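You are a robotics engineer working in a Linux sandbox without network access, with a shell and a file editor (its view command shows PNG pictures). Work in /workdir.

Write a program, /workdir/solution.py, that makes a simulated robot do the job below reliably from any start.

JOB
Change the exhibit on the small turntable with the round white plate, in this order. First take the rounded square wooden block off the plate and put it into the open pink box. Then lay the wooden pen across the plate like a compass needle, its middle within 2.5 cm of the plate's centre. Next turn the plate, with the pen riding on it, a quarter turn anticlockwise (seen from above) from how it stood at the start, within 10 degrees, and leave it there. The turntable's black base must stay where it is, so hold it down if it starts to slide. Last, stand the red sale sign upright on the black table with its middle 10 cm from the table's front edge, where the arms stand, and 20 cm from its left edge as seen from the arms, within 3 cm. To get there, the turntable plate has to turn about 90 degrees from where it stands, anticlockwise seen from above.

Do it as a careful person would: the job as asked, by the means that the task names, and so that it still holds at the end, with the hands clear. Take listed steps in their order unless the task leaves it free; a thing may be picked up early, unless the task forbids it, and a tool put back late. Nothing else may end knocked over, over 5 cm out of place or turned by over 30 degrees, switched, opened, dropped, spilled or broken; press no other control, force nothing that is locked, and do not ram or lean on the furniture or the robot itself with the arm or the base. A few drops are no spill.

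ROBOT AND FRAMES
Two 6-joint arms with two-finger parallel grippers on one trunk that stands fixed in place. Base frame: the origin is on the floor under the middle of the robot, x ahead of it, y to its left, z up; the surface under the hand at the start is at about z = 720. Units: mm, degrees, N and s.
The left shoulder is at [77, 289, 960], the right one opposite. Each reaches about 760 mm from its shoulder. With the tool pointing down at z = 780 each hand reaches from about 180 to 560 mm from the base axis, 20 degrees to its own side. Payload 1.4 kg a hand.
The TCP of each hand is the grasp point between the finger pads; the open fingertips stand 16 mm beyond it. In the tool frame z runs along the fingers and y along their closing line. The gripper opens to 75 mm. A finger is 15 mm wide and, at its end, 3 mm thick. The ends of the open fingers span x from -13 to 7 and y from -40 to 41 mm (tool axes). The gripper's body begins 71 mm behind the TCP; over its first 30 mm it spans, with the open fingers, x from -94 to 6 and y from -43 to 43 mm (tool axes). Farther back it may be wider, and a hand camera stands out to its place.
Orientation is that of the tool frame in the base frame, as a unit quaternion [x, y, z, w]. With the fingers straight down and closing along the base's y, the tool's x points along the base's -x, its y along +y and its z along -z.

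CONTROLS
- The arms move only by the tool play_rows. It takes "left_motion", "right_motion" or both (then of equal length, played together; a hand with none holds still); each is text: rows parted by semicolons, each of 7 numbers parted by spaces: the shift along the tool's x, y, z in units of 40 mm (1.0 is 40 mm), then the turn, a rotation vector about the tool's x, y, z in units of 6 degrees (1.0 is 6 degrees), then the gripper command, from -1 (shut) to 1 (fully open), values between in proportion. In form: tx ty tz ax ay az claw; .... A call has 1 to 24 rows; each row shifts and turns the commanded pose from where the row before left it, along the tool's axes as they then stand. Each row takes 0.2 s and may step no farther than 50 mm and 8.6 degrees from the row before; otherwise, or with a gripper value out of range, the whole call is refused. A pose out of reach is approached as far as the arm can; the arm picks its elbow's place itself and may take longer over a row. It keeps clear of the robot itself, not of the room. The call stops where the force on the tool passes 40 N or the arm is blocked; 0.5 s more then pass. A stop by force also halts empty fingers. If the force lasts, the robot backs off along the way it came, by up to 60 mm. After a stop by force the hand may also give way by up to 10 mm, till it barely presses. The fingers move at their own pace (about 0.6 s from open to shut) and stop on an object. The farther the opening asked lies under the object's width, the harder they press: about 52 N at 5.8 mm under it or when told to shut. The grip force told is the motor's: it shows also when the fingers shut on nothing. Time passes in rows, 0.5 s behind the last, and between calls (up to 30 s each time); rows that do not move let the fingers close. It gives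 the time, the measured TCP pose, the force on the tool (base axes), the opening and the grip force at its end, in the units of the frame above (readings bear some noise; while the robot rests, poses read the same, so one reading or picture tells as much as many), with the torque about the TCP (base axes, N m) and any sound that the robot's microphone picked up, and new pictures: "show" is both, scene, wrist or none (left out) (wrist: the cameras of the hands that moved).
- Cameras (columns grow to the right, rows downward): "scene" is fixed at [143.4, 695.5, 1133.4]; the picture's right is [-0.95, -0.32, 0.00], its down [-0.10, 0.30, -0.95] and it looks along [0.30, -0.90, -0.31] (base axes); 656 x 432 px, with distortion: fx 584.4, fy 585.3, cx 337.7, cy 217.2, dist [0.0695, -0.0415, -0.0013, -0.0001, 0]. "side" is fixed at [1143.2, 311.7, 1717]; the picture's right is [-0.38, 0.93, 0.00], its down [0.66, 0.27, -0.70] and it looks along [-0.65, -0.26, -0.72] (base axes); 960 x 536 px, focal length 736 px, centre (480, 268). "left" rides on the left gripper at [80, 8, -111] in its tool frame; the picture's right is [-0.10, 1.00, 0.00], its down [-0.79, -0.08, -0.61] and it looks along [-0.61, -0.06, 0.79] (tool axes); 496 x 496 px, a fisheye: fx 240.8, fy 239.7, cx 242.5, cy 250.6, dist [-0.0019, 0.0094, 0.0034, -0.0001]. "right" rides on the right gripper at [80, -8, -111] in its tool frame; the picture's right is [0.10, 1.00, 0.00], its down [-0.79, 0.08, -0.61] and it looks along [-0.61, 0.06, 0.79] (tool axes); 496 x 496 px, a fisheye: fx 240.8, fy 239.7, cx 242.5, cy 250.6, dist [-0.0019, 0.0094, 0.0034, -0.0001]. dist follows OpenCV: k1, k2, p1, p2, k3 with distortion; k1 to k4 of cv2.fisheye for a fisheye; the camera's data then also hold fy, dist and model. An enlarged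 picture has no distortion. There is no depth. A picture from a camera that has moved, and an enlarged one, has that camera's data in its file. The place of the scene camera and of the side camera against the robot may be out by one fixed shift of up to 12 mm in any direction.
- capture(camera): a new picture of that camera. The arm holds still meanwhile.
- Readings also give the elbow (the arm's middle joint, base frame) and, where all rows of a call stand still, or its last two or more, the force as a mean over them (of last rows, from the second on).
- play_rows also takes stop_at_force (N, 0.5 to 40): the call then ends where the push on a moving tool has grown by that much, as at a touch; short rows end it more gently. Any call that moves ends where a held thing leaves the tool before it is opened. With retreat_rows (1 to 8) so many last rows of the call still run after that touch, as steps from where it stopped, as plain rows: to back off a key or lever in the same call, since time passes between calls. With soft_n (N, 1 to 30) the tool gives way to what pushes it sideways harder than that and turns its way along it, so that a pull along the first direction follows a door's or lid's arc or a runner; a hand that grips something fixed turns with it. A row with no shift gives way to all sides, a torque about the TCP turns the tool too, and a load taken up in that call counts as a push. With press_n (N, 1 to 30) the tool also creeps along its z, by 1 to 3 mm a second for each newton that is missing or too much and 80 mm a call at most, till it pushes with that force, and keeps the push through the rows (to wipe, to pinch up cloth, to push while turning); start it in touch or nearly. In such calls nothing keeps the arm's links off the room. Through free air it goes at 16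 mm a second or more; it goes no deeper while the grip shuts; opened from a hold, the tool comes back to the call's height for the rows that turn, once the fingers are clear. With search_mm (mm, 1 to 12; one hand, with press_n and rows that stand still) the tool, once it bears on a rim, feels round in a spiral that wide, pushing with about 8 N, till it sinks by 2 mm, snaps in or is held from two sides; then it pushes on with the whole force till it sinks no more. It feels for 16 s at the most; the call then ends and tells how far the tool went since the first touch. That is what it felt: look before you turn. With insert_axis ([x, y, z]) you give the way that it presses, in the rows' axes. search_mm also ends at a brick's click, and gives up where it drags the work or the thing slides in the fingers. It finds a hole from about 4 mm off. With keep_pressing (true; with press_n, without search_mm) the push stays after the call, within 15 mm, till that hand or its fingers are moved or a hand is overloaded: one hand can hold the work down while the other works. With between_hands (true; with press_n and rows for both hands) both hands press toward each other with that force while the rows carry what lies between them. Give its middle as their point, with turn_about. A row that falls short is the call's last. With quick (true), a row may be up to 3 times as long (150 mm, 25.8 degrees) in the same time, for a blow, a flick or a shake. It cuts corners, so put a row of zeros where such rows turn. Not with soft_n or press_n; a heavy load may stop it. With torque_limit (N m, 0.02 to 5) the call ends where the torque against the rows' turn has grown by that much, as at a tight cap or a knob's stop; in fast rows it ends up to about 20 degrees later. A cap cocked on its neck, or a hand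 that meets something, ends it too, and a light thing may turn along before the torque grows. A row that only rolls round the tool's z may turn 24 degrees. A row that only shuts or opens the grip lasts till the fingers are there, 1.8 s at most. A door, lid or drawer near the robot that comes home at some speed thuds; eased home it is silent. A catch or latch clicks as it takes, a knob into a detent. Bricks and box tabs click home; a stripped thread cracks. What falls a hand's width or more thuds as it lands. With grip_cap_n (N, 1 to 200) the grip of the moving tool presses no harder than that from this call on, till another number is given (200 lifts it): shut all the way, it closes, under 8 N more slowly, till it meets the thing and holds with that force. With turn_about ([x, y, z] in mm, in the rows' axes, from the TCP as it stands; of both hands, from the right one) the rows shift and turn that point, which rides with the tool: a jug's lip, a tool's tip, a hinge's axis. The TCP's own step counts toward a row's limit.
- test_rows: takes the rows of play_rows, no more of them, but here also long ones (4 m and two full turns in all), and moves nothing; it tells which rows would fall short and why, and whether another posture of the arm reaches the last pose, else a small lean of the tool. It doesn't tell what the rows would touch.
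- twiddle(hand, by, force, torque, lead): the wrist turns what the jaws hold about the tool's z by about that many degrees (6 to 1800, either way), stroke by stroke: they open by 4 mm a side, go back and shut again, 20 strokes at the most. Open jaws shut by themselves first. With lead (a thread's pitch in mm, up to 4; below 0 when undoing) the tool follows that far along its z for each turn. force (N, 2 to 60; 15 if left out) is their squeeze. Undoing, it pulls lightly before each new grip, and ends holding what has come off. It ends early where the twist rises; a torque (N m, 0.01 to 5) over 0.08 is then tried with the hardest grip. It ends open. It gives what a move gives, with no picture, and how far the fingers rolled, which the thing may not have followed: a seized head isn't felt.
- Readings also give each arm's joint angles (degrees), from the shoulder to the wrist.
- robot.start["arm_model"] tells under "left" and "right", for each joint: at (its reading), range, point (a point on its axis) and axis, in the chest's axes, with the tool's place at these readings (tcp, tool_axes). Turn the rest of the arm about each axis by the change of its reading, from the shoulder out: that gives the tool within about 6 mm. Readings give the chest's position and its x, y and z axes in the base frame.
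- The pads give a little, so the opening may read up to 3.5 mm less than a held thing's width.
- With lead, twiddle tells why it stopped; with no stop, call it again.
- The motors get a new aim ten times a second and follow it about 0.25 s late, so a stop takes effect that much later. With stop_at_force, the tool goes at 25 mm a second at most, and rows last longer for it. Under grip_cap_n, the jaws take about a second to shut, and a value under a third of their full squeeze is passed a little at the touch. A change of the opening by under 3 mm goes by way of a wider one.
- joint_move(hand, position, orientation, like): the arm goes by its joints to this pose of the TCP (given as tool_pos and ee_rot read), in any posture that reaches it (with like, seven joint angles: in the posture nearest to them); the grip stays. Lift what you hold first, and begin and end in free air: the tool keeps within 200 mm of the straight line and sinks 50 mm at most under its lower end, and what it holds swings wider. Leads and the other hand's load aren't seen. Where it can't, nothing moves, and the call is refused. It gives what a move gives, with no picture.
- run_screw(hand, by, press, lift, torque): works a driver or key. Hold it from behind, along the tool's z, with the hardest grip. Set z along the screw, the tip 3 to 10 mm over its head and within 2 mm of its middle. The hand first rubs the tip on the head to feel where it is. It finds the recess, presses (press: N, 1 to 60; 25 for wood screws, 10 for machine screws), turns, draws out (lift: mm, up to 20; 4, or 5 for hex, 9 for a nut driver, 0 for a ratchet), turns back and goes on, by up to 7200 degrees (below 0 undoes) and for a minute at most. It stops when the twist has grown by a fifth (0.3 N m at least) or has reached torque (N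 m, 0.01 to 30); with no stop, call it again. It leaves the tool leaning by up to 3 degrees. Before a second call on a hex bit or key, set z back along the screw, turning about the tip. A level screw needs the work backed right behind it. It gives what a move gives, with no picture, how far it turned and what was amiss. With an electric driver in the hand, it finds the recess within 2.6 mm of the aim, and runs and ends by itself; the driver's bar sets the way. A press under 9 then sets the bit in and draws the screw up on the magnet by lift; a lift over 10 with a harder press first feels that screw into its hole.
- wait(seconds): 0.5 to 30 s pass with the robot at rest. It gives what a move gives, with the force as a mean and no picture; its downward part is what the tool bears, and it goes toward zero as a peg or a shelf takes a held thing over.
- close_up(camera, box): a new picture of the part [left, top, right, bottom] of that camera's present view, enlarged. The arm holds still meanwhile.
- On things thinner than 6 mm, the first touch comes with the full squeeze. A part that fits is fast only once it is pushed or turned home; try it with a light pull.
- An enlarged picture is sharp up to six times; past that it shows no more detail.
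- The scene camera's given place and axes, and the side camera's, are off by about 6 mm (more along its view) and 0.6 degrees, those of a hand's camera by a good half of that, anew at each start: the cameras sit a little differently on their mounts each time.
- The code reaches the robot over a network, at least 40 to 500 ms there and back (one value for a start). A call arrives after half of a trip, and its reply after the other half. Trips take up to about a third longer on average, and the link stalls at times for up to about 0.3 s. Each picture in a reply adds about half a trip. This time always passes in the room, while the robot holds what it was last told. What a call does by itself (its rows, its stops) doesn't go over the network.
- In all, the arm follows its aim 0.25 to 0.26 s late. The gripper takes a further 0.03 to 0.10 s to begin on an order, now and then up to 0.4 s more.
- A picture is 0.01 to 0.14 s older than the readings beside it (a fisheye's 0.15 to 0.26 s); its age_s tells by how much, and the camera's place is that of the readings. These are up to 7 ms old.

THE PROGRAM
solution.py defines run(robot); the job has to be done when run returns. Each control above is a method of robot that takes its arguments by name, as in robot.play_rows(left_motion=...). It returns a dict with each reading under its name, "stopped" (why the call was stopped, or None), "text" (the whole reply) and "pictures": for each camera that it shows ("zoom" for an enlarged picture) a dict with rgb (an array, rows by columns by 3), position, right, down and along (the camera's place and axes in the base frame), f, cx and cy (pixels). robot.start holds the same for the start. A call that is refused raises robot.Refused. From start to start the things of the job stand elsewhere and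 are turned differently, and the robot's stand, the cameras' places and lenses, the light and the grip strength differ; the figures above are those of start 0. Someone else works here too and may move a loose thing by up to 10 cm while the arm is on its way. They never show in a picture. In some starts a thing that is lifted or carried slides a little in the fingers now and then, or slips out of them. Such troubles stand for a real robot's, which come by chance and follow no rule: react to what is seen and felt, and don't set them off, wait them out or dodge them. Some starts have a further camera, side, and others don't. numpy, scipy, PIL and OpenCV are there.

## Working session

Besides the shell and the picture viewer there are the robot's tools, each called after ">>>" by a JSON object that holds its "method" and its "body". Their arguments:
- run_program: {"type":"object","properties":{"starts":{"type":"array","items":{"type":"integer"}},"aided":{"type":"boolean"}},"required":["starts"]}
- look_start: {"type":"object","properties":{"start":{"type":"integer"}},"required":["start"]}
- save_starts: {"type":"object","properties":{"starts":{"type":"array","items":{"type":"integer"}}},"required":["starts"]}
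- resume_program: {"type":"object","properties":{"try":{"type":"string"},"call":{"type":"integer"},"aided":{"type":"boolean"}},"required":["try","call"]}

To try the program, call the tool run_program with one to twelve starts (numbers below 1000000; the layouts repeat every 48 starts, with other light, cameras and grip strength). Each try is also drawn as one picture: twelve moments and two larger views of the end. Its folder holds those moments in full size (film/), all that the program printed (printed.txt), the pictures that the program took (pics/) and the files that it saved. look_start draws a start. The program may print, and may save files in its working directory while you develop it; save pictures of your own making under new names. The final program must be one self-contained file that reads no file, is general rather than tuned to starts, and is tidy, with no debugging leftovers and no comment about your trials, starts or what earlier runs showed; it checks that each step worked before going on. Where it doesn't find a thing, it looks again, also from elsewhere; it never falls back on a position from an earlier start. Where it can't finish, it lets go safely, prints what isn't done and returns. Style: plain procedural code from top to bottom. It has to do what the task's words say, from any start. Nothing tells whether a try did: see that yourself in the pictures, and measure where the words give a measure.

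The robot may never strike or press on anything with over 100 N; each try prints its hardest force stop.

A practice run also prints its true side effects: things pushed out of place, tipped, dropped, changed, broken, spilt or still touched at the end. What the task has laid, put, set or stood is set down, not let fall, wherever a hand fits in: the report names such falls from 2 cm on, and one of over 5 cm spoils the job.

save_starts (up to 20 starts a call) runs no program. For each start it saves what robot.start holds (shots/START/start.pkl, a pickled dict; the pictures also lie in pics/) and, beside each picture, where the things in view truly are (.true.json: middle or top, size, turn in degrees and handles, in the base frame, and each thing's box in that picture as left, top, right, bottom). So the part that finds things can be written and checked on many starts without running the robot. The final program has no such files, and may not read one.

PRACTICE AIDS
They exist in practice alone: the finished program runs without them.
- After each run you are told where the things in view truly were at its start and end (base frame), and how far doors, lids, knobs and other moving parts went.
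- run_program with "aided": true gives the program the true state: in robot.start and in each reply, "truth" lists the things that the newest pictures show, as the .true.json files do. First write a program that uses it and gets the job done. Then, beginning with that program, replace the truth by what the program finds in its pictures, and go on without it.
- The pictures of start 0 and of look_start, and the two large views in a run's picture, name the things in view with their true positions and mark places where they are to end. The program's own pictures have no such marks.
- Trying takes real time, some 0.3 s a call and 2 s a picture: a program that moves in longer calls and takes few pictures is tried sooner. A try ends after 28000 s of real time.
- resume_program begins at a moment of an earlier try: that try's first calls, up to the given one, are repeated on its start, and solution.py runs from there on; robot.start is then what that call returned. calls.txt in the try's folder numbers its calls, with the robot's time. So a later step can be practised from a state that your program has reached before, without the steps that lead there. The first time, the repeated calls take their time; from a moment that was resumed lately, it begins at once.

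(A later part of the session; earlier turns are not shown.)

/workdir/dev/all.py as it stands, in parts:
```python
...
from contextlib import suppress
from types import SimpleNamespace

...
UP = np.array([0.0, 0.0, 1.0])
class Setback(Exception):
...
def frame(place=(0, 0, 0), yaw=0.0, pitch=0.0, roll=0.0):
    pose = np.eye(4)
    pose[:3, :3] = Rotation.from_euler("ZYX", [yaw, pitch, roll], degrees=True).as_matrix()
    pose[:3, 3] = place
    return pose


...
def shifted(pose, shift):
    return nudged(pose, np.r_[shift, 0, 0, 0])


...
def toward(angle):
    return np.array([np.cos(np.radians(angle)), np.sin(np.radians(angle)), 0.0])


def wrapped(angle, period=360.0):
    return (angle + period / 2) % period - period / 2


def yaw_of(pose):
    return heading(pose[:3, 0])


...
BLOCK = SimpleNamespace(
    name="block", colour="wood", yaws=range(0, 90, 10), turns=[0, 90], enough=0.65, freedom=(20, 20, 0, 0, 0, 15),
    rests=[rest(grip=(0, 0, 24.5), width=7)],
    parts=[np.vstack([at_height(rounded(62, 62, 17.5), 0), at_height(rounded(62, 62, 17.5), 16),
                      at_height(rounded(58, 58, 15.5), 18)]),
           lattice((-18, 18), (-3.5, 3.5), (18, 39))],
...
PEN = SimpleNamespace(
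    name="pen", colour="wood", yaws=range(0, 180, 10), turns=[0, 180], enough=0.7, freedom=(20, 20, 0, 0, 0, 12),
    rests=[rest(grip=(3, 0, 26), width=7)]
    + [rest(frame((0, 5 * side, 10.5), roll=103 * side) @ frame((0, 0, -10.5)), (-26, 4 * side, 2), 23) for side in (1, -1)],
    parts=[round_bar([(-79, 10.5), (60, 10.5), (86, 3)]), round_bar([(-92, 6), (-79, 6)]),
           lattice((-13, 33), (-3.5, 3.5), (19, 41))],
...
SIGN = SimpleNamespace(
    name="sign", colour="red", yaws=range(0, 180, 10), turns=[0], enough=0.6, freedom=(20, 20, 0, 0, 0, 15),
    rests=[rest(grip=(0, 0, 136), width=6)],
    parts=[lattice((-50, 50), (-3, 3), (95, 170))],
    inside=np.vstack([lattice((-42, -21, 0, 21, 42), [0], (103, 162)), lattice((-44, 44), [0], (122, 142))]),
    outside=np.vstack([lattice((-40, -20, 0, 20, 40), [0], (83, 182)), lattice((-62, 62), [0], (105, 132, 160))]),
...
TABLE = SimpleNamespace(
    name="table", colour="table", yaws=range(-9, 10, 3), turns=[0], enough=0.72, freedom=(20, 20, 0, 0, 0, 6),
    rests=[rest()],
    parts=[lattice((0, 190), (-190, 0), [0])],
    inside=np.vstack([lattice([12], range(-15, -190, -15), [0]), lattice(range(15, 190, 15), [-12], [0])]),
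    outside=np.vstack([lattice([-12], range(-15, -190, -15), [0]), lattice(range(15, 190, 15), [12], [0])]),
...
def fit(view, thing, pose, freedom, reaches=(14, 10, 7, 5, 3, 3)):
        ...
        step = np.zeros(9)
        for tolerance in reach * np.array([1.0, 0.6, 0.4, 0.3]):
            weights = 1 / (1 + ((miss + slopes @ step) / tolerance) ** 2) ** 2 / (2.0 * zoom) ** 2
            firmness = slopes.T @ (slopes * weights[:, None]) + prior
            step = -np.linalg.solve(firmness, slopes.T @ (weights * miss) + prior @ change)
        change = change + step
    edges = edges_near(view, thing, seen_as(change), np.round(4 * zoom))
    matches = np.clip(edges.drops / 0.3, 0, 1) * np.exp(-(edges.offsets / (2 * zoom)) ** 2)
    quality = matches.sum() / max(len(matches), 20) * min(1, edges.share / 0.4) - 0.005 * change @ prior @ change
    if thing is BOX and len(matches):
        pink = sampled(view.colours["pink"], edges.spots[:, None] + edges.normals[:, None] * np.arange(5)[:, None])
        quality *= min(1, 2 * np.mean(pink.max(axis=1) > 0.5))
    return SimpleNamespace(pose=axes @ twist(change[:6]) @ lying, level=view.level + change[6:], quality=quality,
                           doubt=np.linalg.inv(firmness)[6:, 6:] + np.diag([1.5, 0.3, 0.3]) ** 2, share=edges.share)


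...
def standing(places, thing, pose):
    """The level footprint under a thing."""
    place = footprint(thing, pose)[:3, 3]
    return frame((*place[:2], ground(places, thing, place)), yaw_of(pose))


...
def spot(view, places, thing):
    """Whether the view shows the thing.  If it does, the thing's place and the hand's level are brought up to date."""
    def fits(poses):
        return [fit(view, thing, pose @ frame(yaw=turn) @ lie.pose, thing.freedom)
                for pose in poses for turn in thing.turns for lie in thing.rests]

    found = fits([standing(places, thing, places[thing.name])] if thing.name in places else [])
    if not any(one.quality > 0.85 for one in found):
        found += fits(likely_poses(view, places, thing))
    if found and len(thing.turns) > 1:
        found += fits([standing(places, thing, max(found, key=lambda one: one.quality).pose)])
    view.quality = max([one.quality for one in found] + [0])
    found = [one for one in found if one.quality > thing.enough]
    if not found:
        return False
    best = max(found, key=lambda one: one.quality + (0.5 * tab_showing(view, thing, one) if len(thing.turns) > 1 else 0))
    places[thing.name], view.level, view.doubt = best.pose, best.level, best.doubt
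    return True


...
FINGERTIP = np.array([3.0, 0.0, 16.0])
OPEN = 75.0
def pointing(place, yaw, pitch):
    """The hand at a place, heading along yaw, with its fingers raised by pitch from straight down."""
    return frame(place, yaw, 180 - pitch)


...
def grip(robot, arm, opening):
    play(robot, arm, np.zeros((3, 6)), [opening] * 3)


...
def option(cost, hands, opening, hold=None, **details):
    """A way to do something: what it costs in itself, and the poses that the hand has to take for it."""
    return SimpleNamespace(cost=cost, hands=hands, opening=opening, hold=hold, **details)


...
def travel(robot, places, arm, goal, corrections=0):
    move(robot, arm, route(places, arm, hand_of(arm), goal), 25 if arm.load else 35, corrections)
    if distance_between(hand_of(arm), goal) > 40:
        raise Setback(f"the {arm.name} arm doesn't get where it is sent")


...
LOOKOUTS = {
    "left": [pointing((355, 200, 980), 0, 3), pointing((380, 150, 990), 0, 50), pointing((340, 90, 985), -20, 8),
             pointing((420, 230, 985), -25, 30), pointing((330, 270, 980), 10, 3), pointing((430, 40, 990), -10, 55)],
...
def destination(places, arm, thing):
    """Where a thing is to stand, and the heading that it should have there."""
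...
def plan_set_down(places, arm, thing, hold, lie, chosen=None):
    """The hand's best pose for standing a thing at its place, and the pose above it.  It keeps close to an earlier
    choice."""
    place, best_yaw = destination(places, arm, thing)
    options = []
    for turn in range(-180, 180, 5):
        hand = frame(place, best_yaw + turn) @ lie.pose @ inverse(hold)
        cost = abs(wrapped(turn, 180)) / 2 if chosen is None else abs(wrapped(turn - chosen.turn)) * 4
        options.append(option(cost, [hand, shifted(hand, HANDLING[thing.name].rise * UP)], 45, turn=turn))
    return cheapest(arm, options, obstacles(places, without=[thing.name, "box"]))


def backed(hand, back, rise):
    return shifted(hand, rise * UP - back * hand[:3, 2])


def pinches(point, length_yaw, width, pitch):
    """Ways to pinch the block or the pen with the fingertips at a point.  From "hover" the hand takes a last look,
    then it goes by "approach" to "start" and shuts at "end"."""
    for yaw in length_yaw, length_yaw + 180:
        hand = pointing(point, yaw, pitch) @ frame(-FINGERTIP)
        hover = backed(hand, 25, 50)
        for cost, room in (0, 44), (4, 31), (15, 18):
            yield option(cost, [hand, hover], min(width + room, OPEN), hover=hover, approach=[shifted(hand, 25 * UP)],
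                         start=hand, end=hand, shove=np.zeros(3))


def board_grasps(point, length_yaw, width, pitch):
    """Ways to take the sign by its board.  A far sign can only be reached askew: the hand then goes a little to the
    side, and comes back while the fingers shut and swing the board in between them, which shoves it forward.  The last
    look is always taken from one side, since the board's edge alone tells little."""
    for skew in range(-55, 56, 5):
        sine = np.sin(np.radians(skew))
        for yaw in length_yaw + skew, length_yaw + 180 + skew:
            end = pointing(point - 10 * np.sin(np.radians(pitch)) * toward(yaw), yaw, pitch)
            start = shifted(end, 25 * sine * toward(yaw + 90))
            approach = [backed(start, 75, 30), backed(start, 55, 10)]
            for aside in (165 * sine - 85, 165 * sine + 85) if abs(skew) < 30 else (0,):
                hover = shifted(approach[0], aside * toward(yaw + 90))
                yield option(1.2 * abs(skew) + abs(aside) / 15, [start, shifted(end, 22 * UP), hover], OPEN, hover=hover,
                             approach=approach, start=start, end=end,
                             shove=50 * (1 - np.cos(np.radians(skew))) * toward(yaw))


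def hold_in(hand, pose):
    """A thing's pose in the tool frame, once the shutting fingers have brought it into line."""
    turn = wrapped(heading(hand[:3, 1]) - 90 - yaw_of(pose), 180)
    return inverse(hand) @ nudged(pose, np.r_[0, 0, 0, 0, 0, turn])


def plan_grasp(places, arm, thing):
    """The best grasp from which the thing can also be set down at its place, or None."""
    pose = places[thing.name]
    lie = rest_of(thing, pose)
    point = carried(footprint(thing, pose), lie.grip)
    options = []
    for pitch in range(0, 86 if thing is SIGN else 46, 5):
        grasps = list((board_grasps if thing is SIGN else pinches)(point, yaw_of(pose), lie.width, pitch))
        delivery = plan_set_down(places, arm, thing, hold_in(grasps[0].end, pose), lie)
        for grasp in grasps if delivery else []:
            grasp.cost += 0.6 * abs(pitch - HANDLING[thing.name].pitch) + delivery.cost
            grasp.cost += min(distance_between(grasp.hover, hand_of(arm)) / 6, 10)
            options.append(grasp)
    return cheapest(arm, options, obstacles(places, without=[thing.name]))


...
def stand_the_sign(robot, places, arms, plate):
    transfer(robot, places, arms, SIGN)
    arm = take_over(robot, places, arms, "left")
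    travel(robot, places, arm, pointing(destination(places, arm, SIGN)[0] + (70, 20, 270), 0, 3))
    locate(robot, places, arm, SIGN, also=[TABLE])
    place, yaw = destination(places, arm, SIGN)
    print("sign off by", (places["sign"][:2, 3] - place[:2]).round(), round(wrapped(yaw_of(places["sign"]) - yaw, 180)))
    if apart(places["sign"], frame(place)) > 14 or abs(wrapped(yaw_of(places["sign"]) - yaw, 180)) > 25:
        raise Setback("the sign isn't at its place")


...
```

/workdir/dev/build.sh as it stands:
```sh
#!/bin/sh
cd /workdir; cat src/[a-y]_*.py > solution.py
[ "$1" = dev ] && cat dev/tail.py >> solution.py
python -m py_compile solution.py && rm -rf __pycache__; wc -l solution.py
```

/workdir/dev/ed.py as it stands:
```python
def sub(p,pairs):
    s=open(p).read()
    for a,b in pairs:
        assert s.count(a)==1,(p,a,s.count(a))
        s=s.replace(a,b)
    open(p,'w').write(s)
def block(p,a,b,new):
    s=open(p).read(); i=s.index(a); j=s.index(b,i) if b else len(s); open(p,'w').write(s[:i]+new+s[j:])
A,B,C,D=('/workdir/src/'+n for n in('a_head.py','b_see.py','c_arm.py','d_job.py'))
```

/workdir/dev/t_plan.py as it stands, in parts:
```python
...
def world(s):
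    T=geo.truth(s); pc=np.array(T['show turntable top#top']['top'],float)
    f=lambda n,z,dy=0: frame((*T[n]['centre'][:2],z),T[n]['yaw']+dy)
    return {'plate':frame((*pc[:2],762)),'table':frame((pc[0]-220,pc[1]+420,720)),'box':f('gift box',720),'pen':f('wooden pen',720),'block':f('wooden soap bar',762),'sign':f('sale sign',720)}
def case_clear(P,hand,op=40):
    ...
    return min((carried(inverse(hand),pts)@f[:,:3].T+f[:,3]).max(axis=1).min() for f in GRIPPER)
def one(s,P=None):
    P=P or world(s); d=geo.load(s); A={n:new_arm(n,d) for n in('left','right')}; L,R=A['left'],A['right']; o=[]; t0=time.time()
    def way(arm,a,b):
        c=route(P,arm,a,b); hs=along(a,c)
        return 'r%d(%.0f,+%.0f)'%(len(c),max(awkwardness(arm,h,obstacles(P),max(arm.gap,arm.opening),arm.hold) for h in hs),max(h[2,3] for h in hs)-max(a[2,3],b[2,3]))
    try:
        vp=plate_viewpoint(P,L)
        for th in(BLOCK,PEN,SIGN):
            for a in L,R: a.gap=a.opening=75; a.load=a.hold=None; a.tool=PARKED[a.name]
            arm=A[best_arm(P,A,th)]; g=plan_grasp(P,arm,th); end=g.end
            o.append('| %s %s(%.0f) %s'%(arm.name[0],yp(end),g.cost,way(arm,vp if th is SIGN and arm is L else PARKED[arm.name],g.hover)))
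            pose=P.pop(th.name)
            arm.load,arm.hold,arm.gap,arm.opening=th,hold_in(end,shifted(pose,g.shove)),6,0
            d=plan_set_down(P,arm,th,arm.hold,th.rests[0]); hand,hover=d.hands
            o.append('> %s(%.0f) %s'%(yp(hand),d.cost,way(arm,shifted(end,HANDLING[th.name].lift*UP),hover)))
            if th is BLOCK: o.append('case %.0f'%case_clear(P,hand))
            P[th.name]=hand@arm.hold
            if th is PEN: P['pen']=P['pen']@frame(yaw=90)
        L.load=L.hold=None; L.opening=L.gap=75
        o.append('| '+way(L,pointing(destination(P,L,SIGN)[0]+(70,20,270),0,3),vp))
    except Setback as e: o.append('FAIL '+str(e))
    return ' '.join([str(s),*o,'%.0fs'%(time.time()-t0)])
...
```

```bash
cd /workdir; python - <<'EOF'
exec(open('/workdir/dev/ed.py').read())
sub(B,[('''min(1, edges.share / 0.4) - 0.005''','''min(1, edges.share / (0.9 if thing is TABLE else 0.4)) - 0.005'''),
('''    if found and len(thing.turns) > 1:
        found += fits([standing(places, thing, max(found, key=lambda one: one.quality).pose)])
''','''    if found and max(one.quality for one in found) < 0.95:
        first = standing(places, thing, max(found, key=lambda one: one.quality).pose)
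        found += fits([first @ frame((shift, 0, 0)) for shift in ((-12, 0, 12) if thing is PEN or thing is SIGN else [0])])
''')])
sub(D,[('pointing((355, 200, 980), 0, 3), pointing((380, 150, 990), 0, 50)','pointing((335, 220, 980), 0, 3), pointing((380, 150, 990), 0, 50)'),
('''        cost = abs(wrapped(turn, 180)) / 2 if chosen is None else abs(wrapped(turn - chosen.turn)) * 4
''','''        cost = abs(wrapped(turn, 180)) / 2 + (60 if thing is SIGN and abs(turn) > 90 else 0)
        if chosen:
            cost = abs(wrapped(turn - chosen.turn)) * 4
'''),
('''def pinches(point, length_yaw, width, pitch):''','''def pinches(point, yaw, width, pitch):'''),
('''    for yaw in length_yaw, length_yaw + 180:
        hand = pointing(point, yaw, pitch) @ frame(-FINGERTIP)
        hover = backed(hand, 25, 50)
        for cost, room in (0, 44), (4, 31), (15, 18):
            yield option(cost, [hand, hover], min(width + room, OPEN), hover=hover, approach=[shifted(hand, 25 * UP)],
                         start=hand, end=hand, shove=np.zeros(3))
''','''    hand = pointing(point, yaw, pitch) @ frame(-FINGERTIP)
    hover = backed(hand, 25, 50)
    for cost, room in (0, 44), (4, 31), (15, 18):
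        yield option(cost, [hand, hover], min(width + room, OPEN), hover=hover, approach=[shifted(hand, 25 * UP)],
                     start=hand, end=hand, shove=np.zeros(3))
'''),
('''    travel(robot, places, arm, pointing(destination(places, arm, SIGN)[0] + (70, 20, 270), 0, 3))
''','''    travel(robot, places, arm, pointing(destination(places, arm, SIGN)[0] + (30, 30, 265), 0, 3))
    grip(robot, arm, 0)
''')])
block(D,'    for skew in range(-55, 56, 5):','def hold_in','''    for skew in range(-55, 56, 5):
        yaw, sine = length_yaw + skew, np.sin(np.radians(skew))
        end = pointing(point - 10 * np.sin(np.radians(pitch)) * toward(yaw), yaw, pitch)
        start = shifted(end, 25 * sine * toward(yaw + 90))
        approach = [backed(start, 75, 30), backed(start, 55, 10)]
        for aside in (165 * sine - 85, 165 * sine + 85) if abs(skew) < 30 else [0]:
            hover = shifted(approach[0], aside * toward(yaw + 90))
            yield option(1.2 * abs(skew) + abs(aside) / 15, [start, shifted(end, 22 * UP), hover], OPEN, hover=hover,
                         approach=approach, start=start, end=end, shove=50 * (1 - np.cos(np.radians(skew))) * toward(yaw))


''')
sub(D,[('''    for pitch in range(0, 86 if thing is SIGN else 46, 5):
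        grasps = list((board_grasps if thing is SIGN else pinches)(point, yaw_of(pose), lie.width, pitch))
''','''    for pitch, side in product(range(0, 86 if thing is SIGN else 46, 5), (0, 180)):
        grasps = list((board_grasps if thing is SIGN else pinches)(point, yaw_of(pose) + side, lie.width, pitch))
''')])
sub(A,[('from types import','from itertools import product\nfrom types import')])
sub('dev/t_plan.py',[("f('sale sign',720)","f('sale sign',720,180)"),("(70,20,270)","(30,30,265)")])
s=open('dev/t_plan.py').read()
s=s.replace("for th in(BLOCK,PEN,SIGN):","for th in(BLOCK,PEN,SIGN):\n            if th is SIGN and ONLY: o=[]").replace("def one(","ONLY=True\ndef one(").replace("            if th is PEN: P","            if th is SIGN: o.append('face %.0f'%yaw_of(P['sign']))\n            if th is PEN: P")
open('dev/t_plan.py','w').write(s)
EOF
export OMP_NUM_THREADS=1 OPENBLAS_NUM_THREADS=1; python dev/t_plan.py 7 8 9 11 14 15 19 21 24 25 31 38 41 44 46 47 16 22
```

```text
7 | l  -75/25(37) r1(0,+0) >  -90/25(0) r1(0,+0) face 90 | r1(0,+-6) 15s
8 | l  -45/75(112) r2(1,+0) >  -75/75(8) r2(2,+0) face 105 | r1(1,+-6) 13s
9 | l  -55/70(98) r2(2,+0) >  -60/70(33) r1(18,+0) face 120 | r1(0,+-6) 16s
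11 | l  -35/45(103) r1(9,+0) >  -90/45(0) r2(0,+0) face 90 | r1(0,+-6) 15s
14 | l  -35/40(122) r1(27,+0) >  -90/40(0) r2(1,+0) face 90 | r1(0,+-6) 16s
15 | l  -40/75(109) r1(0,+0) >  -80/75(5) r2(2,+0) face 100 | r1(0,+-6) 15s
19 | l  -50/25(71) r1(7,+0) >  -90/25(0) r1(0,+0) face 90 | r1(0,+-6) 14s
21 | l  -35/70(114) r1(0,+0) >  -75/70(8) r2(0,+0) face 105 | r1(1,+-6) 14s
24 | l   35/75(140) r1(0,+0) >   35/75(62) r1(35,+0) face 35 | r1(3,+-6) 15s
25 | l  -35/40(93) r1(2,+0) >  -90/40(0) r1(0,+0) face 90 | r2(1,+-9) 13s
31 | l  -40/75(112) r1(0,+0) >  -80/75(5) r2(6,+0) face 100 | r1(0,+-6) 16s
38 | l  -35/20(79) r2(0,+0) >  -90/20(0) r1(0,+0) face 90 | r1(0,+-6) 17s
41 | l  -40/75(114) r1(0,+0) >  -70/75(10) r1(0,+0) face 110 | r1(1,+-6) 14s
44 | l   35/75(145) r1(0,+0) >   40/75(46) r1(21,+0) face 40 | r1(1,+-6) 15s
46 | l  -40/40(85) r1(5,+0) >  -90/40(0) r2(0,+0) face 90 | r1(0,+-6) 13s
47 | l  -65/40(67) r1(4,+0) >  -90/40(0) r1(2,+0) face 90 | r1(0,+-6) 14s
16 | l  -75/70(64) r1(0,+0) >  -90/70(0) r2(6,+0) face 90 | r1(0,+-6) 12s
22 | l  -55/75(88) r1(0,+0) >  -90/75(0) r8(14,+0) face 90 | r1(0,+-6) 12s
```

```bash
cd /workdir; dev/build.sh dev
```

```text
1149 solution.py
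```

>>> {"method": "run_program", "body": {"starts": [13,14,15,16,17,18,19,20,21,22,23,24], "aided": true}}

```text
start 13: the program ran to its end; ended at 210 s after 132 calls; force stops 0; side effects: none; picture: runs/014_start13/film.png
truly, at the start (base frame, mm): wooden soap bar middle [430.0, -110.0, 782.0], turned -90.0 degrees; gift box top [408.0, -314.0, 724.0], turned 78.0 degrees; wooden pen middle [349.0, 183.0, 741.0], turned 0.0 degrees; show turntable top top [430.0, -100.0, 762.0], turned -90.0 degrees; turntable plate middle [430.0, -100.0, 758.0], turned to 0.0 degrees (shut 0.0, open 360.0); sale sign middle [603.0, 53.0, 805.0], turned -90.0 degrees; display table front strip top [355.0, -350.0, 720.0], turned -90.0 degrees; show turntable middle [411.0, -100.0, 736.0], turned -90.0 degrees; turntable key middle [318.0, -100.0, 745.0], slid to -0.0 (shut 0.0, open 3.0); gift box middle [408.0, -314.0, 746.0], turned 78.0 degrees; near stay arm middle [538.0, -744.0, 982.0], turned to -0.0 degrees (shut -4.0, open 175.0)
truly, at the end (base frame, mm): wooden soap bar middle [406.0, -316.0, 743.0], turned 180.0 degrees; gift box top [408.0, -314.0, 724.0], turned 78.0 degrees; wooden pen middle [429.0, -100.0, 783.0], turned 37.0 degrees; show turntable top top [430.0, -100.0, 762.0], turned -2.0 degrees; turntable plate middle [430.0, -100.0, 758.0], turned to 87.9 degrees (shut 0.0, open 360.0); sale sign middle [322.0, 122.0, 805.0], turned -88.0 degrees; display table front strip top [355.0, -350.0, 720.0], turned -90.0 degrees; show turntable middle [411.0, -100.0, 736.0], turned -90.0 degrees; gift box middle [408.0, -314.0, 746.0], turned 78.0 degrees; turntable key middle [318.0, -100.0, 745.0], slid to -0.0 (shut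 0.0, open 3.0); near case latch middle [683.0, -374.0, 888.0], turned to 176.0 degrees (shut 0.0, open 176.0)
truly, parts that move: turntable plate turns from 0 (shut) to 360 (open) degrees: 0 at the start, -4.6 to 88.9 on the way, 87.9 at the end; turntable key slides from 0 (shut) to 3 (open) mm: -0 at the start, -0 to -0 on the way, -0 at the end; near stay arm turns from -4 (shut) to 175 (open) degrees: -0 at the start, -0 to -0 on the way, -0 at the end; near case latch turns from 0 (shut) to 176 (open) degrees: 176 at the start, 176 to 176 on the way, 176 at the end
setback: the fingers missed the sign
sign off by [12. -1.] 2
done
calls 132 pictures 36 cpu 17

start 14: the program ran to its end; ended at 265 s after 144 calls; force stops 0; side effects: none; picture: runs/014_start14/film.png
truly, at the start (base frame, mm): wooden soap bar middle [430.0, -60.0, 782.0], turned -90.0 degrees; gift box top [413.0, -389.0, 724.0], turned -103.0 degrees; wooden pen middle [341.0, 133.0, 741.0], turned 0.0 degrees; show turntable top top [430.0, -50.0, 762.0], turned -90.0 degrees; turntable plate middle [430.0, -50.0, 758.0], turned to 0.0 degrees (shut 0.0, open 360.0); sale sign middle [668.0, 180.0, 805.0], turned -90.0 degrees; display table front strip top [355.0, -300.0, 720.0], turned -90.0 degrees; show turntable middle [411.0, -50.0, 736.0], turned -90.0 degrees; turntable key middle [318.0, -50.0, 745.0], slid to -0.0 (shut 0.0, open 3.0); gift box middle [413.0, -389.0, 746.0], turned -103.0 degrees; near case latch middle [683.0, -324.0, 888.0], turned to 176.0 degrees (shut 0.0, open 176.0)
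truly, at the end (base frame, mm): wooden soap bar middle [413.0, -390.0, 743.0], turned 172.0 degrees; gift box top [414.0, -389.0, 724.0], turned -103.0 degrees; wooden pen middle [427.0, -51.0, 783.0], turned 40.0 degrees; show turntable top top [430.0, -50.0, 762.0], turned 2.0 degrees; turntable plate middle [430.0, -50.0, 758.0], turned to 92.4 degrees (shut 0.0, open 360.0); sale sign middle [320.0, 171.0, 805.0], turned -90.0 degrees; display table front strip top [355.0, -300.0, 720.0], turned -90.0 degrees; show turntable middle [411.0, -50.0, 736.0], turned -90.0 degrees; gift box middle [414.0, -389.0, 746.0], turned -103.0 degrees; turntable key middle [318.0, -50.0, 745.0], slid to -0.0 (shut 0.0, open 3.0); near case latch middle [683.0, -324.0, 888.0], turned to 176.0 degrees (shut 0.0, open 176.0); near stay arm middle [538.0, -694.0, 982.0], turned to -0.0 degrees (shut -4.0, open 175.0)
truly, parts that move: turntable plate turns from 0 (shut) to 360 (open) degrees: 0 at the start, -7.8 to 92.4 on the way, 92.4 at the end; turntable key slides from 0 (shut) to 3 (open) mm: -0 at the start, -0 to -0 on the way, -0 at the end; near case latch turns from 0 (shut) to 176 (open) degrees: 176 at the start, 176 to 176 on the way, 176 at the end; near stay arm turns from -4 (shut) to 175 (open) degrees: -0 at the start, -0 to -0 on the way, -0 at the end
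sign off by [  0. -14.] 1
setback: the sign isn't at its place
sign off by [9. 1.] 1
done
calls 144 pictures 39 cpu 19

start 15: the program ran to its end; ended at 168 s after 119 calls; force stops 0; side effects: none; picture: runs/014_start15/film.png
truly, at the start (base frame, mm): wooden soap bar middle [430.0, -60.0, 782.0], turned -90.0 degrees; gift box top [348.0, -297.0, 724.0], turned -134.0 degrees; wooden pen middle [471.0, 125.0, 741.0], turned 0.0 degrees; show turntable top top [430.0, -50.0, 762.0], turned -90.0 degrees; turntable plate middle [430.0, -50.0, 758.0], turned to 0.0 degrees (shut 0.0, open 360.0); sale sign middle [704.0, -64.0, 805.0], turned -90.0 degrees; display table front strip top [355.0, -300.0, 720.0], turned -90.0 degrees; show turntable middle [411.0, -50.0, 736.0], turned -90.0 degrees; turntable key middle [318.0, -50.0, 745.0], slid to -0.0 (shut 0.0, open 3.0); gift box middle [348.0, -297.0, 746.0], turned -134.0 degrees; near case latch middle [683.0, -324.0, 888.0], turned to 176.0 degrees (shut 0.0, open 176.0)
truly, at the end (base frame, mm): wooden soap bar middle [344.0, -299.0, 743.0], turned -178.0 degrees; gift box top [348.0, -297.0, 724.0], turned -134.0 degrees; wooden pen middle [428.0, -50.0, 783.0], turned 45.0 degrees; show turntable top top [430.0, -50.0, 762.0], turned 0.0 degrees; turntable plate middle [430.0, -50.0, 758.0], turned to 89.6 degrees (shut 0.0, open 360.0); sale sign middle [324.0, 164.0, 805.0], turned -76.0 degrees; display table front strip top [355.0, -300.0, 720.0], turned -90.0 degrees; show turntable middle [411.0, -50.0, 736.0], turned -90.0 degrees; gift box middle [348.0, -297.0, 746.0], turned -134.0 degrees; turntable key middle [318.0, -50.0, 745.0], slid to -0.0 (shut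 0.0, open 3.0); near case latch middle [683.0, -324.0, 888.0], turned to 176.0 degrees (shut 0.0, open 176.0); near stay arm middle [538.0, -694.0, 982.0], turned to -0.0 degrees (shut -4.0, open 175.0)
truly, parts that move: turntable plate turns from 0 (shut) to 360 (open) degrees: 0 at the start, -4.5 to 89.7 on the way, 89.6 at the end; turntable key slides from 0 (shut) to 3 (open) mm: -0 at the start, -0 to -0 on the way, -0 at the end; near case latch turns from 0 (shut) to 176 (open) degrees: 176 at the start, 176 to 176 on the way, 176 at the end; near stay arm turns from -4 (shut) to 175 (open) degrees: -0 at the start, -0 to -0 on the way, -0 at the end; far case latch turns from 0 (shut) to 176 (open) degrees: 176 at the start, 176 to 176 on the way, 176 at the end
inspect None 89.6
sign off by [6. 5.] 16
done
calls 119 pictures 33 cpu 17

start 16: the program ran to its end; ended at 237 s after 148 calls; force stops 0; side effects: none; picture: runs/014_start16/film.png
truly, at the start (base frame, mm): wooden soap bar middle [430.0, -60.0, 782.0], turned -90.0 degrees; gift box top [387.0, -414.0, 724.0], turned 83.0 degrees; wooden pen middle [487.0, 151.0, 741.0], turned 0.0 degrees; show turntable top top [430.0, -50.0, 762.0], turned -90.0 degrees; turntable plate middle [430.0, -50.0, 758.0], turned to 0.0 degrees (shut 0.0, open 360.0); sale sign middle [651.0, 28.0, 805.0], turned -90.0 degrees; display table front strip top [355.0, -300.0, 720.0], turned -90.0 degrees; show turntable middle [411.0, -50.0, 736.0], turned -90.0 degrees; turntable key middle [318.0, -50.0, 745.0], slid to -0.0 (shut 0.0, open 3.0); gift box middle [387.0, -414.0, 746.0], turned 83.0 degrees; near case latch middle [683.0, -324.0, 888.0], turned to 176.0 degrees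 (shut 0.0, open 176.0)
truly, at the end (base frame, mm): wooden soap bar middle [385.0, -415.0, 743.0], turned 169.0 degrees; gift box top [387.0, -414.0, 724.0], turned 83.0 degrees; wooden pen middle [429.0, -54.0, 783.0], turned 48.0 degrees; show turntable top top [430.0, -50.0, 762.0], turned 0.0 degrees; turntable plate middle [430.0, -50.0, 758.0], turned to 90.1 degrees (shut 0.0, open 360.0); sale sign middle [299.0, 175.0, 805.0], turned -89.0 degrees; display table front strip top [355.0, -300.0, 720.0], turned -90.0 degrees; show turntable middle [411.0, -50.0, 736.0], turned -90.0 degrees; gift box middle [387.0, -414.0, 746.0], turned 83.0 degrees; turntable key middle [318.0, -50.0, 745.0], slid to -0.0 (shut 0.0, open 3.0); near case latch middle [683.0, -324.0, 888.0], turned to 176.0 degrees (shut 0.0, open 176.0); near stay arm middle [538.0, -694.0, 982.0], turned to -0.0 degrees (shut -4.0, open 175.0)
truly, parts that move: turntable plate turns from 0 (shut) to 360 (open) degrees: 0 at the start, -0.2 to 90.2 on the way, 90.1 at the end; turntable key slides from 0 (shut) to 3 (open) mm: -0 at the start, -0 to -0 on the way, -0 at the end; near case latch turns from 0 (shut) to 176 (open) degrees: 176 at the start, 176 to 176 on the way, 176 at the end; near stay arm turns from -4 (shut) to 175 (open) degrees: -0 at the start, -0 to -0 on the way, -0 at the end
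sign off by [-11. -10.] 0
setback: the sign isn't at its place
sign off by [-10.   1.] 1
done
calls 148 pictures 39 cpu 20

start 17: the program ran to its end; ended at 218 s after 135 calls; force stops 0; side effects: none; picture: runs/014_start17/film.png
truly, at the start (base frame, mm): wooden soap bar middle [430.0, -60.0, 782.0], turned -90.0 degrees; gift box top [317.0, -342.0, 724.0], turned -72.0 degrees; wooden pen middle [494.0, 130.0, 741.0], turned 0.0 degrees; show turntable top top [430.0, -50.0, 762.0], turned -90.0 degrees; turntable plate middle [430.0, -50.0, 758.0], turned to 0.0 degrees (shut 0.0, open 360.0); sale sign middle [613.0, -75.0, 805.0], turned -90.0 degrees; display table front strip top [355.0, -300.0, 720.0], turned -90.0 degrees; show turntable middle [411.0, -50.0, 736.0], turned -90.0 degrees; gift box middle [317.0, -342.0, 746.0], turned -72.0 degrees; turntable key middle [318.0, -50.0, 745.0], slid to -0.0 (shut 0.0, open 3.0); near case latch middle [683.0, -324.0, 888.0], turned to 176.0 degrees (shut 0.0, open 176.0); wooden screwdriver middle [726.0, -445.0, 925.0], turned 180.0 degrees
truly, at the end (base frame, mm): wooden soap bar middle [315.0, -344.0, 743.0], turned 170.0 degrees; gift box top [317.0, -342.0, 724.0], turned -72.0 degrees; wooden pen middle [427.0, -52.0, 783.0], turned 41.0 degrees; show turntable top top [430.0, -50.0, 762.0], turned -3.0 degrees; turntable plate middle [430.0, -50.0, 758.0], turned to 86.9 degrees (shut 0.0, open 360.0); sale sign middle [314.0, 181.0, 805.0], turned -91.0 degrees; display table front strip top [355.0, -300.0, 720.0], turned -90.0 degrees; show turntable middle [411.0, -50.0, 736.0], turned -90.0 degrees; gift box middle [317.0, -342.0, 746.0], turned -72.0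 degrees; turntable key middle [318.0, -50.0, 745.0], slid to -0.0 (shut 0.0, open 3.0); near case latch middle [683.0, -324.0, 888.0], turned to 176.0 degrees (shut 0.0, open 176.0); near stay arm middle [538.0, -694.0, 982.0], turned to -0.0 degrees (shut -4.0, open 175.0)
truly, parts that move: turntable plate turns from 0 (shut) to 360 (open) degrees: 0 at the start, -4.9 to 86.9 on the way, 86.9 at the end; turntable key slides from 0 (shut) to 3 (open) mm: -0 at the start, -0 to -0 on the way, -0 at the end; near case latch turns from 0 (shut) to 176 (open) degrees: 176 at the start, 176 to 176 on the way, 176 at the end; near stay arm turns from -4 (shut) to 175 (open) degrees: -0 at the start, -0 to -0 on the way, -0 at the end
setback: the left arm was stopped: stopped in row 5 (left hand): the held thing left the tool; the commanded pose is now the measured one
sign off by [7. 1.] 0
done
calls 135 pictures 36 cpu 21

start 18: the program ran to its end; ended at 192 s after 128 calls; force stops 0; side effects: none; picture: runs/014_start18/film.png
truly, at the start (base frame, mm): wooden soap bar middle [430.0, -110.0, 782.0], turned -90.0 degrees; gift box top [332.0, -276.0, 724.0], turned -171.0 degrees; wooden pen middle [483.0, 169.0, 741.0], turned 0.0 degrees; show turntable top top [430.0, -100.0, 762.0], turned -90.0 degrees; turntable plate middle [430.0, -100.0, 758.0], turned to 0.0 degrees (shut 0.0, open 360.0); sale sign middle [638.0, 51.0, 805.0], turned -90.0 degrees; display table front strip top [355.0, -350.0, 720.0], turned -90.0 degrees; show turntable middle [411.0, -100.0, 736.0], turned -90.0 degrees; gift box middle [332.0, -276.0, 746.0], turned -171.0 degrees; turntable key middle [318.0, -100.0, 745.0], slid to -0.0 (shut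 0.0, open 3.0); near case latch middle [683.0, -374.0, 888.0], turned to 176.0 degrees (shut 0.0, open 176.0)
truly, at the end (base frame, mm): wooden soap bar middle [330.0, -276.0, 743.0], turned -179.0 degrees; gift box top [332.0, -276.0, 724.0], turned -171.0 degrees; wooden pen middle [428.0, -103.0, 783.0], turned 48.0 degrees; show turntable top top [430.0, -100.0, 762.0], turned -2.0 degrees; turntable plate middle [430.0, -100.0, 758.0], turned to 87.9 degrees (shut 0.0, open 360.0); sale sign middle [301.0, 117.0, 805.0], turned -88.0 degrees; display table front strip top [355.0, -350.0, 720.0], turned -90.0 degrees; show turntable middle [411.0, -100.0, 736.0], turned -90.0 degrees; gift box middle [332.0, -276.0, 746.0], turned -171.0 degrees; turntable key middle [318.0, -100.0, 745.0], slid to -0.0 (shut 0.0, open 3.0); near case latch middle [683.0, -374.0, 888.0], turned to 176.0 degrees (shut 0.0, open 176.0)
truly, parts that move: turntable plate turns from 0 (shut) to 360 (open) degrees: 0 at the start, -6.8 to 89 on the way, 87.9 at the end; turntable key slides from 0 (shut) to 3 (open) mm: -0 at the start, -0 to -0 on the way, -0 at the end; near case latch turns from 0 (shut) to 176 (open) degrees: 176 at the start, 176 to 176 on the way, 176 at the end
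setback: the fingers missed the pen
sign off by [ -7. -10.] 2
inspect None 87.7
done
calls 128 pictures 34 cpu 18

start 19: the program ran to its end; ended at 219 s after 132 calls; force stops 0; side effects: none; picture: runs/014_start19/film.png
truly, at the start (base frame, mm): wooden soap bar middle [430.0, -10.0, 782.0], turned -90.0 degrees; gift box top [439.0, -303.0, 724.0], turned -92.0 degrees; wooden pen middle [412.0, 140.0, 741.0], turned 0.0 degrees; show turntable top top [430.0, 0.0, 762.0], turned -90.0 degrees; turntable plate middle [430.0, 0.0, 758.0], turned to 0.0 degrees (shut 0.0, open 360.0); sale sign middle [569.0, 215.0, 805.0], turned -90.0 degrees; display table front strip top [355.0, -250.0, 720.0], turned -90.0 degrees; show turntable middle [411.0, 0.0, 736.0], turned -90.0 degrees; turntable key middle [318.0, 0.0, 745.0], slid to -0.0 (shut 0.0, open 3.0); gift box middle [439.0, -303.0, 746.0], turned -92.0 degrees; near case latch middle [683.0, -274.0, 888.0], turned to 176.0 degrees (shut 0.0, open 176.0)
truly, at the end (base frame, mm): wooden soap bar middle [439.0, -306.0, 743.0], turned 179.0 degrees; gift box top [439.0, -303.0, 724.0], turned -92.0 degrees; wooden pen middle [429.0, 1.0, 783.0], turned 56.0 degrees; show turntable top top [430.0, 0.0, 762.0], turned 1.0 degrees; turntable plate middle [430.0, 0.0, 758.0], turned to 90.8 degrees (shut 0.0, open 360.0); sale sign middle [315.0, 224.0, 805.0], turned -91.0 degrees; display table front strip top [355.0, -250.0, 720.0], turned -90.0 degrees; show turntable middle [411.0, 0.0, 736.0], turned -90.0 degrees; gift box middle [439.0, -303.0, 746.0], turned -92.0 degrees; near case latch middle [683.0, -274.0, 888.0], turned to 176.0 degrees (shut 0.0, open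 176.0); turntable key middle [318.0, 0.0, 745.0], slid to -0.0 (shut 0.0, open 3.0); near stay arm middle [538.0, -644.0, 982.0], turned to -0.0 degrees (shut -4.0, open 175.0); wooden perfume bottle middle [657.0, -604.0, 928.0], turned 92.0 degrees; large wooden spanner middle [738.0, -468.0, 931.0], turned 1.0 degrees
truly, parts that move: turntable plate turns from 0 (shut) to 360 (open) degrees: 0 at the start, -4.3 to 90.8 on the way, 90.8 at the end; turntable key slides from 0 (shut) to 3 (open) mm: -0 at the start, -0 to -0 on the way, -0 at the end; near case latch turns from 0 (shut) to 176 (open) degrees: 176 at the start, 176 to 176 on the way, 176 at the end; near stay arm turns from -4 (shut) to 175 (open) degrees: -0 at the start, -0 to -0 on the way, -0 at the end
sign off by [4. 3.] 0
done
calls 132 pictures 38 cpu 18

start 20: the program ran to its end; ended at 541 s after 405 calls; force stops 0; side effects: none; picture: runs/014_start20/film.png
truly, at the start (base frame, mm): wooden soap bar middle [480.0, -110.0, 782.0], turned -90.0 degrees; gift box top [454.0, -396.0, 724.0], turned -62.0 degrees; wooden pen middle [402.0, 202.0, 741.0], turned 0.0 degrees; show turntable top top [480.0, -100.0, 762.0], turned -90.0 degrees; turntable plate middle [480.0, -100.0, 758.0], turned to 0.0 degrees (shut 0.0, open 360.0); sale sign middle [592.0, 112.0, 805.0], turned -90.0 degrees; display table front strip top [405.0, -350.0, 720.0], turned -90.0 degrees; show turntable middle [461.0, -100.0, 736.0], turned -90.0 degrees; turntable key middle [368.0, -100.0, 745.0], slid to -0.0 (shut 0.0, open 3.0); gift box middle [454.0, -396.0, 746.0], turned -62.0 degrees; near case latch middle [733.0, -374.0, 888.0], turned to 176.0 degrees (shut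 0.0, open 176.0)
truly, at the end (base frame, mm): wooden soap bar middle [455.0, -397.0, 743.0], turned 172.0 degrees; gift box top [454.0, -396.0, 724.0], turned -62.0 degrees; wooden pen middle [475.0, -105.0, 783.0], turned 42.0 degrees; show turntable top top [480.0, -100.0, 762.0], turned -2.0 degrees; turntable plate middle [480.0, -100.0, 758.0], turned to 87.7 degrees (shut 0.0, open 360.0); sale sign middle [592.0, 112.0, 805.0], turned -90.0 degrees; display table front strip top [405.0, -350.0, 720.0], turned -90.0 degrees; show turntable middle [461.0, -100.0, 736.0], turned -90.0 degrees; gift box middle [454.0, -396.0, 746.0], turned -62.0 degrees; turntable key middle [368.0, -100.0, 745.0], slid to -0.0 (shut 0.0, open 3.0); near case latch middle [733.0, -374.0, 888.0], turned to 176.0 degrees (shut 0.0, open 176.0)
truly, parts that move: turntable plate turns from 0 (shut) to 360 (open) degrees: 0 at the start, -2.5 to 87.7 on the way, 87.7 at the end; turntable key slides from 0 (shut) to 3 (open) mm: -0 at the start, -0 to -0 on the way, -0 at the end; near case latch turns from 0 (shut) to 176 (open) degrees: 176 at the start, 176 to 176 on the way, 176 at the end; near stay arm turns from -4 (shut) to 175 (open) degrees: -0 at the start, -0 to -0 on the way, -0 at the end
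setback: the fingers missed the block
setback: the sign doesn't stay in one place
setback: the sign doesn't stay in one place
setback: the sign doesn't stay in one place
setback: the sign doesn't stay in one place
setback: the sign doesn't stay in one place
not done: stand the sign, check the exhibit
calls 405 pictures 187 cpu 83

start 21: the program ran to its end; ended at 224 s after 146 calls; force stops 0; side effects: none; picture: runs/014_start21/film.png
truly, at the start (base frame, mm): wooden soap bar middle [480.0, -10.0, 782.0], turned -90.0 degrees; gift box top [432.0, -315.0, 724.0], turned 83.0 degrees; wooden pen middle [516.0, 245.0, 741.0], turned 0.0 degrees; show turntable top top [480.0, 0.0, 762.0], turned -90.0 degrees; turntable plate middle [480.0, 0.0, 758.0], turned to 0.0 degrees (shut 0.0, open 360.0); sale sign middle [753.0, 179.0, 805.0], turned -90.0 degrees; display table front strip top [405.0, -250.0, 720.0], turned -90.0 degrees; show turntable middle [461.0, 0.0, 736.0], turned -90.0 degrees; turntable key middle [368.0, 0.0, 745.0], slid to -0.0 (shut 0.0, open 3.0); gift box middle [432.0, -315.0, 746.0], turned 83.0 degrees
truly, at the end (base frame, mm): wooden soap bar middle [434.0, -314.0, 743.0], turned -178.0 degrees; gift box top [434.0, -315.0, 724.0], turned 83.0 degrees; wooden pen middle [479.0, -2.0, 783.0], turned 52.0 degrees; show turntable top top [480.0, 0.0, 762.0], turned -3.0 degrees; turntable plate middle [480.0, 0.0, 758.0], turned to 87.0 degrees (shut 0.0, open 360.0); sale sign middle [358.0, 214.0, 805.0], turned -72.0 degrees; display table front strip top [405.0, -250.0, 720.0], turned -90.0 degrees; show turntable middle [461.0, 0.0, 736.0], turned -90.0 degrees; gift box middle [434.0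, -315.0, 746.0], turned 83.0 degrees; turntable key middle [368.0, 0.0, 745.0], slid to -0.0 (shut 0.0, open 3.0); near stay arm middle [588.0, -644.0, 982.0], turned to -0.0 degrees (shut -4.0, open 175.0)
truly, parts that move: turntable plate turns from 0 (shut) to 360 (open) degrees: 0 at the start, -3.2 to 87 on the way, 87 at the end; turntable key slides from 0 (shut) to 3 (open) mm: -0 at the start, -0 to -0 on the way, -0 at the end; near case latch turns from 0 (shut) to 176 (open) degrees: 176 at the start, 176 to 176 on the way, 176 at the end; near stay arm turns from -4 (shut) to 175 (open) degrees: -0 at the start, -0 to -0 on the way, -0 at the end
setback: the left arm was stopped: stopped in row 6 (left hand): the held thing left the tool; the commanded pose is now the measured one
setback: the left arm was stopped: stopped in row 2 (left hand): the held thing left the tool; the commanded pose is now the measured one
sign off by [-1. -6.] 18
done
calls 146 pictures 37 cpu 19

start 22: the program ran to its end; ended at 249 s after 150 calls; force stops 0; side effects: none; picture: runs/014_start22/film.png
truly, at the start (base frame, mm): wooden soap bar middle [430.0, -110.0, 782.0], turned -90.0 degrees; gift box top [293.0, -330.0, 724.0], turned -59.0 degrees; wooden pen middle [403.0, 183.0, 741.0], turned 0.0 degrees; show turntable top top [430.0, -100.0, 762.0], turned -90.0 degrees; turntable plate middle [430.0, -100.0, 758.0], turned to 0.0 degrees (shut 0.0, open 360.0); sale sign middle [642.0, -142.0, 805.0], turned -90.0 degrees; display table front strip top [355.0, -350.0, 720.0], turned -90.0 degrees; show turntable middle [411.0, -100.0, 736.0], turned -90.0 degrees; gift box middle [293.0, -330.0, 746.0], turned -59.0 degrees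; turntable key middle [318.0, -100.0, 745.0], slid to -0.0 (shut 0.0, open 3.0); near case latch middle [683.0, -374.0, 888.0], turned to 176.0 degrees (shut 0.0, open 176.0)
truly, at the end (base frame, mm): wooden soap bar middle [293.0, -327.0, 743.0], turned 111.0 degrees; gift box top [293.0, -330.0, 724.0], turned -59.0 degrees; wooden pen middle [424.0, -102.0, 783.0], turned 42.0 degrees; show turntable top top [430.0, -100.0, 762.0], turned 0.0 degrees; turntable plate middle [430.0, -100.0, 758.0], turned to 90.0 degrees (shut 0.0, open 360.0); sale sign middle [318.0, 118.0, 805.0], turned -89.0 degrees; display table front strip top [355.0, -350.0, 720.0], turned -90.0 degrees; show turntable middle [411.0, -100.0, 736.0], turned -90.0 degrees; gift box middle [293.0, -330.0, 746.0], turned -59.0 degrees; turntable key middle [318.0, -100.0, 745.0], slid to -0.0 (shut 0.0, open 3.0); near case latch middle [683.0, -374.0, 888.0], turned to 176.0 degrees (shut 0.0, open 176.0)
truly, parts that move: turntable plate turns from 0 (shut) to 360 (open) degrees: 0 at the start, -5 to 90 on the way, 90 at the end; turntable key slides from 0 (shut) to 3 (open) mm: -0 at the start, -0 to -0 on the way, -0 at the end; near case latch turns from 0 (shut) to 176 (open) degrees: 176 at the start, 176 to 176 on the way, 176 at the end
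sign off by [11. 14.] 3
setback: the sign isn't at its place
sign off by [10. -8.] 1
done
calls 150 pictures 39 cpu 20

start 23: the program ran to its end; ended at 219 s after 148 calls; force stops 0; side effects: none; picture: runs/014_start23/film.png
truly, at the start (base frame, mm): wooden soap bar middle [480.0, -60.0, 782.0], turned -90.0 degrees; gift box top [421.0, -379.0, 724.0], turned 34.0 degrees; wooden pen middle [491.0, 106.0, 741.0], turned 0.0 degrees; show turntable top top [480.0, -50.0, 762.0], turned -90.0 degrees; turntable plate middle [480.0, -50.0, 758.0], turned to 0.0 degrees (shut 0.0, open 360.0); sale sign middle [643.0, 128.0, 805.0], turned -90.0 degrees; display table front strip top [405.0, -300.0, 720.0], turned -90.0 degrees; show turntable middle [461.0, -50.0, 736.0], turned -90.0 degrees; turntable key middle [368.0, -50.0, 745.0], slid to -0.0 (shut 0.0, open 3.0); gift box middle [421.0, -379.0, 746.0], turned 34.0 degrees
truly, at the end (base frame, mm): wooden soap bar middle [420.0, -381.0, 743.0], turned 173.0 degrees; gift box top [421.0, -379.0, 724.0], turned 34.0 degrees; wooden pen middle [473.0, -49.0, 770.0], turned 48.0 degrees; show turntable top top [480.0, -50.0, 762.0], turned -2.0 degrees; turntable plate middle [480.0, -50.0, 758.0], turned to 88.1 degrees (shut 0.0, open 360.0); sale sign middle [359.0, 177.0, 805.0], turned -89.0 degrees; display table front strip top [405.0, -300.0, 720.0], turned -90.0 degrees; show turntable middle [461.0, -50.0, 736.0], turned -90.0 degrees; gift box middle [421.0, -379.0, 746.0], turned 34.0 degrees; turntable key middle [368.0, -50.0, 745.0], slid to -0.0 (shut 0.0, open 3.0); near case latch middle [733.0, -324.0, 888.0], turned to 176.0 degrees (shut 0.0,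 open 176.0)
truly, parts that move: turntable plate turns from 0 (shut) to 360 (open) degrees: 0 at the start, -4.6 to 88.1 on the way, 88.1 at the end; turntable key slides from 0 (shut) to 3 (open) mm: -0 at the start, -0 to -0 on the way, -0 at the end; near case latch turns from 0 (shut) to 176 (open) degrees: 176 at the start, 176 to 176 on the way, 176 at the end; near stay arm turns from -4 (shut) to 175 (open) degrees: -0 at the start, -0 to -0 on the way, -0 at the end
setback: the left arm was stopped: stopped in row 7 (left hand): the held thing left the tool; the commanded pose is now the measured one
sign off by [-3.  8.] 2
inspect None 87.5
done
calls 148 pictures 38 cpu 22

start 24: the program ran to its end; ended at 260 s after 141 calls; force stops 0; side effects: none; picture: runs/014_start24/film.png
truly, at the start (base frame, mm): wooden soap bar middle [480.0, -60.0, 782.0], turned -90.0 degrees; gift box top [469.0, -330.0, 724.0], turned -95.0 degrees; wooden pen middle [501.0, 107.0, 741.0], turned 0.0 degrees; show turntable top top [480.0, -50.0, 762.0], turned -90.0 degrees; turntable plate middle [480.0, -50.0, 758.0], turned to 0.0 degrees (shut 0.0, open 360.0); sale sign middle [714.0, 182.0, 805.0], turned -90.0 degrees; display table front strip top [405.0, -300.0, 720.0], turned -90.0 degrees; show turntable middle [461.0, -50.0, 736.0], turned -90.0 degrees; turntable key middle [368.0, -50.0, 745.0], slid to -0.0 (shut 0.0, open 3.0); gift box middle [469.0, -330.0, 746.0], turned -95.0 degrees; near stay arm middle [588.0, -694.0, 982.0], turned to -0.0 degrees (shut -4.0, open 175.0); wooden perfume bottle middle [707.0, -654.0, 928.0], turned 92.0 degrees; perfume bottle cap middle [707.0, -691.0, 916.0], turned 90.0 degrees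; near stay link middle [592.0, -816.0, 1077.0], turned to -0.0 degrees (shut 0.0, open 178.0)
truly, at the end (base frame, mm): wooden soap bar middle [468.0, -331.0, 743.0], turned 176.0 degrees; gift box top [469.0, -330.0, 724.0], turned -95.0 degrees; wooden pen middle [478.0, -53.0, 783.0], turned 46.0 degrees; show turntable top top [480.0, -50.0, 762.0], turned -3.0 degrees; turntable plate middle [480.0, -50.0, 758.0], turned to 87.0 degrees (shut 0.0, open 360.0); sale sign middle [350.0, 180.0, 805.0], turned 98.0 degrees; display table front strip top [405.0, -300.0, 720.0], turned -90.0 degrees; show turntable middle [461.0, -50.0, 736.0], turned -90.0 degrees; gift box middle [469.0, -330.0, 746.0], turned -95.0 degrees; turntable key middle [368.0, -50.0, 745.0], slid to -0.0 (shut 0.0, open 3.0); near case latch middle [733.0, -324.0, 888.0], turned to 176.0 degrees (shut 0.0, open 176.0)
truly, parts that move: turntable plate turns from 0 (shut) to 360 (open) degrees: 0 at the start, -1.8 to 87 on the way, 87 at the end; turntable key slides from 0 (shut) to 3 (open) mm: -0 at the start, -0 to -0 on the way, -0 at the end; near stay arm turns from -4 (shut) to 175 (open) degrees: -0 at the start, -0 to -0 on the way, -0 at the end; near stay link turns from 0 (shut) to 178 (open) degrees: -0 at the start, -0 to -0 on the way, -0 at the end; near case latch turns from 0 (shut) to 176 (open) degrees: 176 at the start, 176 to 176 on the way, 176 at the end
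sign off by [  0. -19.] 13
setback: the sign isn't at its place
sign off by [-8.  6.] 8
done
calls 141 pictures 38 cpu 18
```

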